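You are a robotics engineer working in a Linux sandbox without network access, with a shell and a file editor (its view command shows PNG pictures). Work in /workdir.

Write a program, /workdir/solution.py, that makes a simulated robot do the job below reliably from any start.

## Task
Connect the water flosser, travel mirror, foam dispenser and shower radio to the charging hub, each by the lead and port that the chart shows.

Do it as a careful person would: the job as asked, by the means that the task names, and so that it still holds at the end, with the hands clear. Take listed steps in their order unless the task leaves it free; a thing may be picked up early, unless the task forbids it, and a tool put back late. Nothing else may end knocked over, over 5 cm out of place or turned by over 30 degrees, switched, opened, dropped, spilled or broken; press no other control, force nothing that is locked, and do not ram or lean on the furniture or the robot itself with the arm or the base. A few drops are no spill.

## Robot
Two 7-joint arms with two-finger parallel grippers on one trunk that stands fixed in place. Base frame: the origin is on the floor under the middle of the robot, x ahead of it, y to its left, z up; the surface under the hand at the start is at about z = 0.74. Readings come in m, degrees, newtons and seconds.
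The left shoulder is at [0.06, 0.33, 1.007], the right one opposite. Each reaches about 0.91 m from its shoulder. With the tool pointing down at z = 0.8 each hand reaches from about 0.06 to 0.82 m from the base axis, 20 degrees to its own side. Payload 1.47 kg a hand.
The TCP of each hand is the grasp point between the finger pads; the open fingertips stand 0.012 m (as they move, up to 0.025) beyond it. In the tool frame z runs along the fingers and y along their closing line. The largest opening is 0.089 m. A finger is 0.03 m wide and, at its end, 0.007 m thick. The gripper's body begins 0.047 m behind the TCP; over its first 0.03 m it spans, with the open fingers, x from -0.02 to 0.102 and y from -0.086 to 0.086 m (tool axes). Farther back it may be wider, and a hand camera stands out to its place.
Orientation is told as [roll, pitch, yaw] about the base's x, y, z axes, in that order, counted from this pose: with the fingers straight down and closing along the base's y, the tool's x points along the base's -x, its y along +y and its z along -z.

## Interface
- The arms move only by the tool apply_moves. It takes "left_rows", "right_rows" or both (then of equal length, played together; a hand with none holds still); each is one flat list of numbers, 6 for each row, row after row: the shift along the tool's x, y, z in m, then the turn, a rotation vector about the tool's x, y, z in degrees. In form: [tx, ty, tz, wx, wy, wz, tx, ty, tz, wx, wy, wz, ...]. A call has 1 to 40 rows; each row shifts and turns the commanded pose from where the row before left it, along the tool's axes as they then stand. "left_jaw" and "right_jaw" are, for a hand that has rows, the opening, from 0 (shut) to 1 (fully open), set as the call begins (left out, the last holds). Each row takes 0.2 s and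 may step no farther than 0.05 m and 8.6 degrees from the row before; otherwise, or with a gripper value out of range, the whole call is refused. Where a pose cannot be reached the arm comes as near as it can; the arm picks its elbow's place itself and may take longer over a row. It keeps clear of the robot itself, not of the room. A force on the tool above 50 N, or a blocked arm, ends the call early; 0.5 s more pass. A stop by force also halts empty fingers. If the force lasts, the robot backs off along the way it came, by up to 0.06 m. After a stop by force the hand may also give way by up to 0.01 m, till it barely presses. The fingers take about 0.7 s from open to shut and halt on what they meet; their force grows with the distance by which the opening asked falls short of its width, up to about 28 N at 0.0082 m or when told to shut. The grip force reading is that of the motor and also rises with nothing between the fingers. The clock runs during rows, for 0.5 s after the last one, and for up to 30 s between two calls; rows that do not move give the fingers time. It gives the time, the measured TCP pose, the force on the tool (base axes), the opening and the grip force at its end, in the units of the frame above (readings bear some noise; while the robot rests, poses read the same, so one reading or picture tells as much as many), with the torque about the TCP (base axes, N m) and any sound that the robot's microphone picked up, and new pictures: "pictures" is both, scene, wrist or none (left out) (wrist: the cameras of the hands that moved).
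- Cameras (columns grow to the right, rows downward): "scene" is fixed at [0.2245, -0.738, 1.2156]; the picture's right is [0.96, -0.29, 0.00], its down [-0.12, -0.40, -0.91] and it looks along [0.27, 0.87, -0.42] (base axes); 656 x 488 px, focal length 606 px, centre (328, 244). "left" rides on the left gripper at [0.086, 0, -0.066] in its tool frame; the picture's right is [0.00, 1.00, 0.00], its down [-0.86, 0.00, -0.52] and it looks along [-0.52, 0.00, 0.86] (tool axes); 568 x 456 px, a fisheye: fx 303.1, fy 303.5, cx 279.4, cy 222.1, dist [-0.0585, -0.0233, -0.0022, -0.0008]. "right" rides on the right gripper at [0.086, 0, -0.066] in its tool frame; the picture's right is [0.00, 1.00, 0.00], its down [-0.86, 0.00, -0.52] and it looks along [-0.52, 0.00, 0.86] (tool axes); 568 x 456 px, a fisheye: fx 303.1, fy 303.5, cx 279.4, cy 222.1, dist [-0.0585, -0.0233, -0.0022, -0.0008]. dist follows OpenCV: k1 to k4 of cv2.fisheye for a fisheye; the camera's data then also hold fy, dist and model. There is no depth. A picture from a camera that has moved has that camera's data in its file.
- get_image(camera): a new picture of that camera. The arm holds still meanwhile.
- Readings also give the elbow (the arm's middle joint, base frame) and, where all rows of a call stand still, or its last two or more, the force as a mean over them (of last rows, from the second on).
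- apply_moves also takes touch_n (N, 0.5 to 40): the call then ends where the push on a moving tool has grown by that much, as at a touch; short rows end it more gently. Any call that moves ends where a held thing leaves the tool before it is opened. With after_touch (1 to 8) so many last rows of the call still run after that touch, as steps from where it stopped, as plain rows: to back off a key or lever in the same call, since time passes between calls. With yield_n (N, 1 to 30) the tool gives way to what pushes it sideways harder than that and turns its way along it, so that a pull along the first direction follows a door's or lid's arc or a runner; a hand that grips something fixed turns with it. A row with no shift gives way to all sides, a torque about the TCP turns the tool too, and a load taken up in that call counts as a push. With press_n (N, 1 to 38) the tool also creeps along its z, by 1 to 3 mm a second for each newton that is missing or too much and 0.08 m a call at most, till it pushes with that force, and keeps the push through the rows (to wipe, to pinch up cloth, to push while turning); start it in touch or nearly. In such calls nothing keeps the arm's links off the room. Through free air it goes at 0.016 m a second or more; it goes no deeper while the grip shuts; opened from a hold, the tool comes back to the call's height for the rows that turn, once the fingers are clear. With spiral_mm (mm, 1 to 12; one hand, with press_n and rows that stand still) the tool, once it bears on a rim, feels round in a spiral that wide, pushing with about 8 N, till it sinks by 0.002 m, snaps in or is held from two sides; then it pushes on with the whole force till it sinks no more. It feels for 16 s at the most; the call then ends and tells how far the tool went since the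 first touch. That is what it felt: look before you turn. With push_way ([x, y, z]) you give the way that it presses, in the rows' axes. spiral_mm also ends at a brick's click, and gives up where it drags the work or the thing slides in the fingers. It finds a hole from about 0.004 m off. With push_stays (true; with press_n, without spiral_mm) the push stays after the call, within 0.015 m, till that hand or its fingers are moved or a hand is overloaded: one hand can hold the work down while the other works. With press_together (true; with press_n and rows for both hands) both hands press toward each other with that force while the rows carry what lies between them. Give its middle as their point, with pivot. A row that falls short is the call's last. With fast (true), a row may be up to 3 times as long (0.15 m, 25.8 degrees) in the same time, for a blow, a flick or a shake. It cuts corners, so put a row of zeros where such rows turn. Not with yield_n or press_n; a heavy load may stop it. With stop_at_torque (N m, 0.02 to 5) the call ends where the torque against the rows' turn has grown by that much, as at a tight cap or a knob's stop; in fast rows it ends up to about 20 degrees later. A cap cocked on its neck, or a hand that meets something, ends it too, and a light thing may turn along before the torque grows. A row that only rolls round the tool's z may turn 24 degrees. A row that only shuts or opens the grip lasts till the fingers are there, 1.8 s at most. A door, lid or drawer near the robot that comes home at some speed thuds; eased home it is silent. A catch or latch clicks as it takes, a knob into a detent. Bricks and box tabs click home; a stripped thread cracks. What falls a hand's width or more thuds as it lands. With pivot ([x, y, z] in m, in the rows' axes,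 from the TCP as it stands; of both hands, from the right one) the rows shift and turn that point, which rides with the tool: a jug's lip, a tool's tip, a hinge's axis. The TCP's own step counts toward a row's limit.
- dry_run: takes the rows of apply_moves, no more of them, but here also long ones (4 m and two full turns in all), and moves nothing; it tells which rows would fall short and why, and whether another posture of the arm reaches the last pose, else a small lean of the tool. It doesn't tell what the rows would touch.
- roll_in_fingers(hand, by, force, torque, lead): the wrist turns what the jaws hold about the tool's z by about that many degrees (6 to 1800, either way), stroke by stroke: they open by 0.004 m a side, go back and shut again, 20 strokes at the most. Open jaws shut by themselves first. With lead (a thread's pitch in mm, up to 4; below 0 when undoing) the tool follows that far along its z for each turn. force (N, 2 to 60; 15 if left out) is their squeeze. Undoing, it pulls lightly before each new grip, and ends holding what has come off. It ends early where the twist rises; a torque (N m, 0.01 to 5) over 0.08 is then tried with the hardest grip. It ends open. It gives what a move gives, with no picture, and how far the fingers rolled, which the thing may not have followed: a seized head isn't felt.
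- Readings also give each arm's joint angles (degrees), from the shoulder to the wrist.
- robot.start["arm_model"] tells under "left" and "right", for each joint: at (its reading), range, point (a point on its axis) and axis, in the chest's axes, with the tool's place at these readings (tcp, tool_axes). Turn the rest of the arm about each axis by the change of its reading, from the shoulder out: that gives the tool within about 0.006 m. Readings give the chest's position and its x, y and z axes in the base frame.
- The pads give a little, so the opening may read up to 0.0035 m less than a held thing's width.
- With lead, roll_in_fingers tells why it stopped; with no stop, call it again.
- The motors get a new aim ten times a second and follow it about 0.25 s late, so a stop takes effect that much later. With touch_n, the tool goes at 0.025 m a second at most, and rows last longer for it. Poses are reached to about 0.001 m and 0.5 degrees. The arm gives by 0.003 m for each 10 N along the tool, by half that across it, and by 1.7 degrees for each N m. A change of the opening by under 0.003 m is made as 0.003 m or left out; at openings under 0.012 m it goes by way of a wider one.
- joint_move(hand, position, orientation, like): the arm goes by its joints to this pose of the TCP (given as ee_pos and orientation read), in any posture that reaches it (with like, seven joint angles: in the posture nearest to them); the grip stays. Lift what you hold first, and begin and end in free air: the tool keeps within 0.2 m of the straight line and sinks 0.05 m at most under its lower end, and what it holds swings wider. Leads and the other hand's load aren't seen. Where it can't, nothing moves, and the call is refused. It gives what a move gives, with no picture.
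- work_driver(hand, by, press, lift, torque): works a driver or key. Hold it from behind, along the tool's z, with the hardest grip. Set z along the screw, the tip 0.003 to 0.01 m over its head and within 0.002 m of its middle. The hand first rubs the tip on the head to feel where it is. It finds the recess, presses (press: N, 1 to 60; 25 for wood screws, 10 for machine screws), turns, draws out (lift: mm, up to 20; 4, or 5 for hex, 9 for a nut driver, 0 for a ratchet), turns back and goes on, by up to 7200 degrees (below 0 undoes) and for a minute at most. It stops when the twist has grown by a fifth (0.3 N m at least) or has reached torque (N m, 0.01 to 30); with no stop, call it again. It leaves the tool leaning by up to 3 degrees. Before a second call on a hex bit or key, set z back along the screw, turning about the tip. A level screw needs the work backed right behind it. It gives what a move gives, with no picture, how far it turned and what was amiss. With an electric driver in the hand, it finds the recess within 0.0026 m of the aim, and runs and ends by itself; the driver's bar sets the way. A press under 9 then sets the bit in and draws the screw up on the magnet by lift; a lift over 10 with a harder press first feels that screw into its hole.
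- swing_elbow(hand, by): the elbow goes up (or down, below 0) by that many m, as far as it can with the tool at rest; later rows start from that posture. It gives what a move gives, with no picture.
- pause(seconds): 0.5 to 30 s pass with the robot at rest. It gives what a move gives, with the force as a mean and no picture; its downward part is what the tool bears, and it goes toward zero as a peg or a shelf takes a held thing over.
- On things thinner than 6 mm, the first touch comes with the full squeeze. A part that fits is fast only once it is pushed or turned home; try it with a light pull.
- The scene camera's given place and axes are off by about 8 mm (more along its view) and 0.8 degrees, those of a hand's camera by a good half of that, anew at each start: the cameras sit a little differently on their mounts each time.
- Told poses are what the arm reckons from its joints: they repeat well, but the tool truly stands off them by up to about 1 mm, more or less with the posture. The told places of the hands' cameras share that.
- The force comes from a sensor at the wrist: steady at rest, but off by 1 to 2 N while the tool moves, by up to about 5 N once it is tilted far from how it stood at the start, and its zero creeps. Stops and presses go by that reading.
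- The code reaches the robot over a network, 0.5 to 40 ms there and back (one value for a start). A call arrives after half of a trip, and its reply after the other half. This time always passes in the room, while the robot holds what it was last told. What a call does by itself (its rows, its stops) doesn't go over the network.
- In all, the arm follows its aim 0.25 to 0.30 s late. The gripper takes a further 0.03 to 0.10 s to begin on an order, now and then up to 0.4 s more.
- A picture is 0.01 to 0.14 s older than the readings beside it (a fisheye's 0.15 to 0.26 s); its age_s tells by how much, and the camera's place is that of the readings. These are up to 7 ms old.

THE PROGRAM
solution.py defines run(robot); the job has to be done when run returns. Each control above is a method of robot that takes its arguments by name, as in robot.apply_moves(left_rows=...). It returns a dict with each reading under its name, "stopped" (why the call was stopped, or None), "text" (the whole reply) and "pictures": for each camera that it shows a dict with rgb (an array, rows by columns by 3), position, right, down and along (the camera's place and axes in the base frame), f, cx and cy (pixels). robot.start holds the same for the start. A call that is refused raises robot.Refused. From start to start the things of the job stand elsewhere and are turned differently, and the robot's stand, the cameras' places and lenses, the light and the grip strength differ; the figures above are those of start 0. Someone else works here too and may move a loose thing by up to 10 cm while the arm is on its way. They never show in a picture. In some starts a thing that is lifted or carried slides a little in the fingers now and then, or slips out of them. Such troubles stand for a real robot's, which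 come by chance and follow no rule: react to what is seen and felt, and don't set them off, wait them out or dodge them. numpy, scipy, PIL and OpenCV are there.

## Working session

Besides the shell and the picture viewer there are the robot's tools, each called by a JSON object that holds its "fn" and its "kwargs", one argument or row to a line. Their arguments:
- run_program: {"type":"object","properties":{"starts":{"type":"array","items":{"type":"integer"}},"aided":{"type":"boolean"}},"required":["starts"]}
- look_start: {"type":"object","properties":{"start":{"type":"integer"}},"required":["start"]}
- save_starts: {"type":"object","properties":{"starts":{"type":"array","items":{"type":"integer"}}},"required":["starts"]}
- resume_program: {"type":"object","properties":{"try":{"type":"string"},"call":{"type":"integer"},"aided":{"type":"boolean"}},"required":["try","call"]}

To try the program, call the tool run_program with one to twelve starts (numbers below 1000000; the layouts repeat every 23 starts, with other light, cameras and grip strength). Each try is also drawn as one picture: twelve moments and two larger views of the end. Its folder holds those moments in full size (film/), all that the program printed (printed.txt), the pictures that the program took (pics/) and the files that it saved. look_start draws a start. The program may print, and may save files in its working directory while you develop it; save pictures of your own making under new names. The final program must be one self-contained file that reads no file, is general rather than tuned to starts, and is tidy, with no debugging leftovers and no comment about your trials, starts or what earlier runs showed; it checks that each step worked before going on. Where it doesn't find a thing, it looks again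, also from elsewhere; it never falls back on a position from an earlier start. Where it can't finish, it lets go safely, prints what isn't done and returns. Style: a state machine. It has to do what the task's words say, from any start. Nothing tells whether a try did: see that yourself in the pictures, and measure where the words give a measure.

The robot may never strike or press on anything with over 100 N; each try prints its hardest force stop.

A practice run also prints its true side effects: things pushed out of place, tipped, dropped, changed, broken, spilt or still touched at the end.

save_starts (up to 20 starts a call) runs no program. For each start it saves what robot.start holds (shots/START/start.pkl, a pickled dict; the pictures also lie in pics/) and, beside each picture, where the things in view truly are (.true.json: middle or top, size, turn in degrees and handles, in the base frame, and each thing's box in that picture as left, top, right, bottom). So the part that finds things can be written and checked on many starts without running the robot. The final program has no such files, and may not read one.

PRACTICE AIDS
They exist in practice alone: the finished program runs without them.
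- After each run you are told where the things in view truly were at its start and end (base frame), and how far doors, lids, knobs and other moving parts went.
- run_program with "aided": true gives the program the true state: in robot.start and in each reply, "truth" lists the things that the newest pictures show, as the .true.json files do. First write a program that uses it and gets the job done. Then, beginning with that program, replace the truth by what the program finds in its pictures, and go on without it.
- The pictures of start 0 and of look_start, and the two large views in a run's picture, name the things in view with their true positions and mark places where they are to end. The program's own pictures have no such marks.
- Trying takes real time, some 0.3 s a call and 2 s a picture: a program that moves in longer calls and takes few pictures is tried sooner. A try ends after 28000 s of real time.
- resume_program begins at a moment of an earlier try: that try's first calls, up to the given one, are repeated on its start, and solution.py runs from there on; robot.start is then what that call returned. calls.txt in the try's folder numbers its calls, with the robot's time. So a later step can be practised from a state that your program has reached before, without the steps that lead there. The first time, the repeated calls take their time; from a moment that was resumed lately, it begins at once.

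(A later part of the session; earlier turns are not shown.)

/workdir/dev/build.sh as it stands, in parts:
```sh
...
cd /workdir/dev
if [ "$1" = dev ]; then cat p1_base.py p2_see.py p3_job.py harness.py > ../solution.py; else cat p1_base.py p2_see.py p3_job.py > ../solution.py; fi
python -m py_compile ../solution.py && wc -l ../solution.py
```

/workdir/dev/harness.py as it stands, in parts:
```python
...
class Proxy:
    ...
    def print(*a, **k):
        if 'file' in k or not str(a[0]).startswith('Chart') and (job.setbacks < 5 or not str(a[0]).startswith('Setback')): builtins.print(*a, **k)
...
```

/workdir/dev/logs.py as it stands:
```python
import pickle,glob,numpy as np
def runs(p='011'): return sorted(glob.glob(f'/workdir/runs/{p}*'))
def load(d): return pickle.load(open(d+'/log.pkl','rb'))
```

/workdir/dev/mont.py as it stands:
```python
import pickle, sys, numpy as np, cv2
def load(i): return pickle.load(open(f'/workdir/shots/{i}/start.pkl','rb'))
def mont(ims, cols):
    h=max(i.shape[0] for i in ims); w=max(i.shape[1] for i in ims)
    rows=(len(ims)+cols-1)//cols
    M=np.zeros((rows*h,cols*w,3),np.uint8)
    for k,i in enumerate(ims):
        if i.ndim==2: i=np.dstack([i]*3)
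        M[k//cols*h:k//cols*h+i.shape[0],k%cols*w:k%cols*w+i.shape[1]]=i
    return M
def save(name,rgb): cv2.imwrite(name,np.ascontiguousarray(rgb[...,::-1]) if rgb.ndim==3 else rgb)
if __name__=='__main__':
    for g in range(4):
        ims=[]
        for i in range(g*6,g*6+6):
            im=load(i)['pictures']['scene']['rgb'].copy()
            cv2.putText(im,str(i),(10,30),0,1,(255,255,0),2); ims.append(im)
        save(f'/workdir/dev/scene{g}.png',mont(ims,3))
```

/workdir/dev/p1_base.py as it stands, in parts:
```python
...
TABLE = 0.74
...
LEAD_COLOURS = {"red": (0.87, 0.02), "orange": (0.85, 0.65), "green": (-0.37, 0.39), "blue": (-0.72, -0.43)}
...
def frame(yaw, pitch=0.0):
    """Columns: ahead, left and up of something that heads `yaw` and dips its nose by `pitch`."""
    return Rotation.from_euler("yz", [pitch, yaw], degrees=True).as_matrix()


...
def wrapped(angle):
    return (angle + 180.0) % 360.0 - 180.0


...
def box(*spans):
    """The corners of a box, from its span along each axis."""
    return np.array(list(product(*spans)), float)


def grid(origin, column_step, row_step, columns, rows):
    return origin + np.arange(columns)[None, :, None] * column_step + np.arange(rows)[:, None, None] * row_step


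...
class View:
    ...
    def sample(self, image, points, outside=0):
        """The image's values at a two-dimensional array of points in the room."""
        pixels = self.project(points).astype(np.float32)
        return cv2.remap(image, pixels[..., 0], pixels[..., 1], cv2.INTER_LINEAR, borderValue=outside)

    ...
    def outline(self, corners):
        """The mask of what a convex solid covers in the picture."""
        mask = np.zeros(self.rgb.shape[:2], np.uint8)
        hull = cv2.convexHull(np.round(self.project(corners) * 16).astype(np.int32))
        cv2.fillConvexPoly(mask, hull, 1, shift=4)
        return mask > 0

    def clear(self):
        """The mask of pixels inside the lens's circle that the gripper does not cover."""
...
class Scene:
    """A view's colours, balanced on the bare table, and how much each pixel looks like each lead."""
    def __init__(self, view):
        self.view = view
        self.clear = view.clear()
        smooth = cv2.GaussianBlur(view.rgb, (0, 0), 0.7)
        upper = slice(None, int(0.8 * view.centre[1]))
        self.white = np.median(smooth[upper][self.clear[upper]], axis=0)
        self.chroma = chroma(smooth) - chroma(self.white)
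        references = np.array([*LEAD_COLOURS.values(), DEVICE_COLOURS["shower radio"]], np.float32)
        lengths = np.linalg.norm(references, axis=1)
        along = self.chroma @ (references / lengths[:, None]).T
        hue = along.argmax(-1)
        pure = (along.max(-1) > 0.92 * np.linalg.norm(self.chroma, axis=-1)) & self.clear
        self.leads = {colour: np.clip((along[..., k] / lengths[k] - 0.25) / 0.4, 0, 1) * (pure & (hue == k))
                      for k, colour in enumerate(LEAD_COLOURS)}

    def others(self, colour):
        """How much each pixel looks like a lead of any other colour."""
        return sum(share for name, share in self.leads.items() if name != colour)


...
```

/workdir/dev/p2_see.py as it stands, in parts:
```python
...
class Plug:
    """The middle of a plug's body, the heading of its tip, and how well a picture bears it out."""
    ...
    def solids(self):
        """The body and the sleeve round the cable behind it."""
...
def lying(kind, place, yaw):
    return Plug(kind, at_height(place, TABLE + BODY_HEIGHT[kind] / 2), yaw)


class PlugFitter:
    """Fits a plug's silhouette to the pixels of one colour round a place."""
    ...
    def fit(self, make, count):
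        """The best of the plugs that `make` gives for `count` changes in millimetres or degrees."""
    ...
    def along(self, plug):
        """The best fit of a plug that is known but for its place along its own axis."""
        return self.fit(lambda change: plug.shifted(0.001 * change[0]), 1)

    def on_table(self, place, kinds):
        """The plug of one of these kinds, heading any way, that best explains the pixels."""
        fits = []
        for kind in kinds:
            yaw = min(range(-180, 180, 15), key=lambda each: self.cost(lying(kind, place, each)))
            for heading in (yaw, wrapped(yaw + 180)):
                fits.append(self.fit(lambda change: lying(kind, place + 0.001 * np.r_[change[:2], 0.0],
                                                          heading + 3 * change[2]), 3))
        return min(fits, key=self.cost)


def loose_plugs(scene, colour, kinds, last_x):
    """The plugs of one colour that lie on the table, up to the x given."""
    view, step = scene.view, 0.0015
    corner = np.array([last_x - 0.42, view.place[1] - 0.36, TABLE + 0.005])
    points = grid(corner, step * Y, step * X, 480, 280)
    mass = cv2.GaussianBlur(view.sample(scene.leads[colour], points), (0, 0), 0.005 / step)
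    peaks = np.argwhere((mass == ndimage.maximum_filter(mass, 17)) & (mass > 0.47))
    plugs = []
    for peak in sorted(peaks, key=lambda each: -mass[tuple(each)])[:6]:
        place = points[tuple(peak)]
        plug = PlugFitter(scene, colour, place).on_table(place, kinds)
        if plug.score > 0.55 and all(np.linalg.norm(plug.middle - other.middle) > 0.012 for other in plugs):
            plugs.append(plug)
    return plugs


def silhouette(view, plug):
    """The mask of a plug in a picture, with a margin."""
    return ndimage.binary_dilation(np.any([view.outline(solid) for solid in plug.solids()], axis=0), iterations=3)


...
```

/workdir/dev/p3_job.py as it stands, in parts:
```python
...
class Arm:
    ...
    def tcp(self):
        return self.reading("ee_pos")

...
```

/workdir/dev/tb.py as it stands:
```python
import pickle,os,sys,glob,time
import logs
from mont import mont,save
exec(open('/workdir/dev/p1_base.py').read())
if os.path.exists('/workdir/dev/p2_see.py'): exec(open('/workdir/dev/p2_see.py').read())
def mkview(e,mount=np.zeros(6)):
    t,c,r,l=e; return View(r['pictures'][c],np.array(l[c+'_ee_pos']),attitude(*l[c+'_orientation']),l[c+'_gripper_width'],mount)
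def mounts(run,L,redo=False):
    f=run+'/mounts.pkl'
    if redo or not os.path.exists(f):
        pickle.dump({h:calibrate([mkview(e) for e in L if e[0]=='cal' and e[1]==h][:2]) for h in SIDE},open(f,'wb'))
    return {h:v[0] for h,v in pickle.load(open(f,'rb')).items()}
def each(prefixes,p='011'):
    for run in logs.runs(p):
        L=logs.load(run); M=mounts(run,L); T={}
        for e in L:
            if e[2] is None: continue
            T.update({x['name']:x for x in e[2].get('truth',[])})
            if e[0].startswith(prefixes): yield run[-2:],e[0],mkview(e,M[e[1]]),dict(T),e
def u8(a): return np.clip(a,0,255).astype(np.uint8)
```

```bash
cd /workdir/dev; cp p2_see.py p2_v1.py; cp p3_job.py p3_v1.py
python - <<'EOF'
s=open('p2_see.py').read()
i=s.index('def silhouette(view, plug):')
s=s[:i]+'''def raised_plug(scenes, colour, expected):
    """The plug that two scenes, taken side by side, both show at a socket's height; or None."""
    step = 0.0015
    points = grid(expected.middle - 0.11 * (X + Y), step * Y, step * X, 147, 95)
    shown = np.min([scene.view.sample(scene.leads[colour], points) for scene in scenes], axis=0)
    mass = cv2.GaussianBlur(shown, (0, 0), 0.005 / step)
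    mass *= (mass > 0.35) * (mass == ndimage.maximum_filter(mass, 17))
    for place in sorted(points[mass > 0], key=lambda each: np.linalg.norm(each - expected.middle))[:1]:
        one, other = (PlugFitter(scene, colour, place).level(place, [expected.kind], lambda kind: place[2],
                                                             range(-60, 61, 15)) for scene in scenes)
        if min(one.score, other.score) > 0.45 and np.linalg.norm(one.middle - other.middle) < 0.007:
            return Plug(expected.kind, (one.middle + other.middle) / 2, (one.yaw + other.yaw) / 2)
    return None


def blank_out(scenes, colour, plug):
    """Takes a plug out of what the scenes show of its lead."""
    for scene in scenes:
        silhouette = np.any([scene.view.outline(solid) for solid in plug.solids()], axis=0)
        scene.leads[colour][ndimage.binary_dilation(silhouette, iterations=3)] *= 0.3


# ------------------------------------------------------------------ maps of the table

CELL = 0.002
MAP_CORNER = np.array([0.30, -0.60, TABLE])
MAP_SHAPE = (240, 600)


def cell_of(points):
    """The row and the column of the map for each point."""
    return np.round((np.asarray(points) - MAP_CORNER)[..., :2] / CELL).astype(np.int32)


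def lead_maps(scenes):
    """For each lead, the cells that it lies in or hangs over: those that no scene shows to be free of it."""
    cells = grid(MAP_CORNER, CELL * Y, CELL * X, *MAP_SHAPE[::-1])
    images = [np.dstack([np.where(scene.clear, share - 2, 0) for share in scene.leads.values()]).astype(np.float32)
              for scene in scenes]
    taken = False
    for height in np.arange(0.002, 0.029, 0.004):
        least = 2 + np.min([scene.view.sample(image, cells + height * Z) for scene, image in zip(scenes, images)], 0)
        taken |= (least > 0.3) & (least < 1.001)
    return dict(zip(LEAD_COLOURS, np.moveaxis(taken, -1, 0)))


def loop_map(one_end, other_end, filled):
    """The cells that a lead will lie in once its plugs stand at these places; if `filled`, also those within."""
    middle, half = (one_end + other_end) / 2, np.linalg.norm(one_end - other_end) / 2
    depth = np.interp(half, [0.05, 0.145, 0.18], [0.19, 0.135, 0.10])
    bend, angles = min(half, depth - 0.03), np.linspace(0, np.pi, 21)[:, None]
    arc = middle + (one_end - middle) * np.cos(angles) - (depth - bend + bend * np.sin(angles)) * X
    line, cells = cell_of([one_end, *arc, other_end])[:, ::-1].copy(), np.zeros(MAP_SHAPE, np.uint8)
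    cv2.polylines(cells, [line], False, 1, 2)
    return (cv2.fillPoly(cells, [line], 1) if filled else cells) > 0


def taken_round(cells, places, yaw, along, across):
    """For each place, how many cells are taken in a strip to either side of its heading."""
    lateral = np.arange(across[0] + CELL / 2, across[1], CELL)
    strips = box(np.arange(along[0] + CELL / 2, along[1], CELL), np.r_[lateral, -lateral], [0.0]) @ frame(yaw).T
    index = np.clip(cell_of(np.asarray(places)[..., None, :] + strips), 0, np.array(MAP_SHAPE) - 1)
    return cells[index[..., 0], index[..., 1]].sum(-1)
'''
old=s[s.index('    def on_table(self, place, kinds):'):s.index('def loose_plugs')]
new='''    def heading_any_way(self, starts):
        """The best fit at the height of these plugs, begun from the likeliest of them and from its reverse."""
        start = min(starts, key=self.cost)
        turned = [each for each in starts if abs(wrapped(each.yaw - start.yaw + 180)) < 1]
        fits = [self.fit(lambda change: Plug(each.kind, each.middle + 0.001 * np.r_[change[:2], 0.0],
                                             each.yaw + 3 * change[2]), 3) for each in [start, *turned]]
        return min(fits, key=self.cost)

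    def on_table(self, place, kinds):
        """The lying plug of one of these kinds that best explains the pixels."""
        return min((self.heading_any_way([lying(kind, place, yaw) for yaw in range(-180, 180, 15)]) for kind in kinds),
                   key=self.cost)


'''
s=s.replace(old,new)
s=s.replace('''        one, other = (PlugFitter(scene, colour, place).level(place, [expected.kind], lambda kind: place[2],
                                                             range(-60, 61, 15)) for scene in scenes)
''','''        starts = [Plug(expected.kind, place, yaw) for yaw in range(-60, 61, 15)]
        one, other = (PlugFitter(scene, colour, place).heading_any_way(starts) for scene in scenes)
''')
open('p2_see.py','w').write(s)
EOF
cat > tmap.py <<'EOF'
from tb import *
# tmap.py run:i ... overlay of lead maps and predicted loops on the overview mosaic
ims=[]
for a in sys.argv[1:]:
    r,_,sel=a.partition(':')
    V=[(t,v) for k,t,v,T,e in each(('take_stock',),r) if abs(abs(v.tcp[1])-0.22)<0.008]; V=list(zip(V[::2],V[1::2]))
    for i in map(int,sel.split(',')):
        S=[Scene(v) for t,v in V[i]]; t0=time.time(); M=lead_maps(S); dt=time.time()-t0
        P=grid(MAP_CORNER+0.004*Z,CELL*Y,CELL*X,600,240)
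        A=[s.view.sample(s.view.rgb/s.white*190,P) for s in S]; im=u8(np.where((P[...,1]>0)[...,None],A[0],A[1])).copy()
        m=np.full_like(im,255)
        for c,rgb in zip(M,[(255,0,0),(255,150,0),(0,170,0),(0,0,255)]): m[M[c]]=rgb
        fx=int((V[0][0][1].tcp[0]+0.12-0.30)/CELL)
        ims.append(cv2.resize(np.vstack([x[max(fx-145,0):fx+10,50:550][::-1,::-1] for x in (im,m)]),None,fx=1.3,fy=1.3))
print(dt); save('/workdir/dev/a.png',mont(ims,3))
EOF
python tmap.py 013_start32:0,4 013_start34:4,6 013_start27:6 013_start42:0
```

```text
0.13738131523132324
```

View /workdir/dev/a.png

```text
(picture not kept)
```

```bash
cd /workdir/dev; python - <<'EOF'
s=open('p1_base.py').read()
old=s[s.index("        self.leads = {colour: np.clip((along"):s.index("    def others(self")]
new='''        self.tints = (along / lengths)[..., :len(LEAD_COLOURS)]
        self.leads = {colour: np.clip((self.tints[..., k] - 0.25) / 0.4, 0, 1) * (pure & (hue == k))
                      for k, colour in enumerate(LEAD_COLOURS)}

'''
s=s.replace(old,new); open('p1_base.py','w').write(s)
s=open('p2_see.py').read()
old=s[s.index("def lead_maps"):s.index("def loop_map")]
new='''def lead_maps(scenes):
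    """For each lead, the cells that it lies in or hangs over: one scene shows it there, and none rules it out."""
    cells = grid(MAP_CORNER, CELL * Y, CELL * X, *MAP_SHAPE[::-1])
    votes = []
    for scene in scenes:
        shown = np.dstack(list(scene.leads.values())) > 0.15
        ruled_out = (ndimage.maximum_filter(scene.tints, (2, 2, 1)) < 0.11) & scene.clear[..., None]
        votes.append((shown - 2.0 * ruled_out).astype(np.float32))
    taken = np.any([sum(scene.view.sample(vote, cells + height * Z) for scene, vote in zip(scenes, votes)) > 0.5
                    for height in np.arange(0.002, 0.029, 0.004)], axis=0)
    return dict(zip(LEAD_COLOURS, np.moveaxis(taken, -1, 0)))


'''
s=s.replace(old,new); open('p2_see.py','w').write(s)
EOF
python tmap.py 013_start32:0,4 013_start34:4,6 013_start27:6 013_start42:0
```

```text
0.14268279075622559
```

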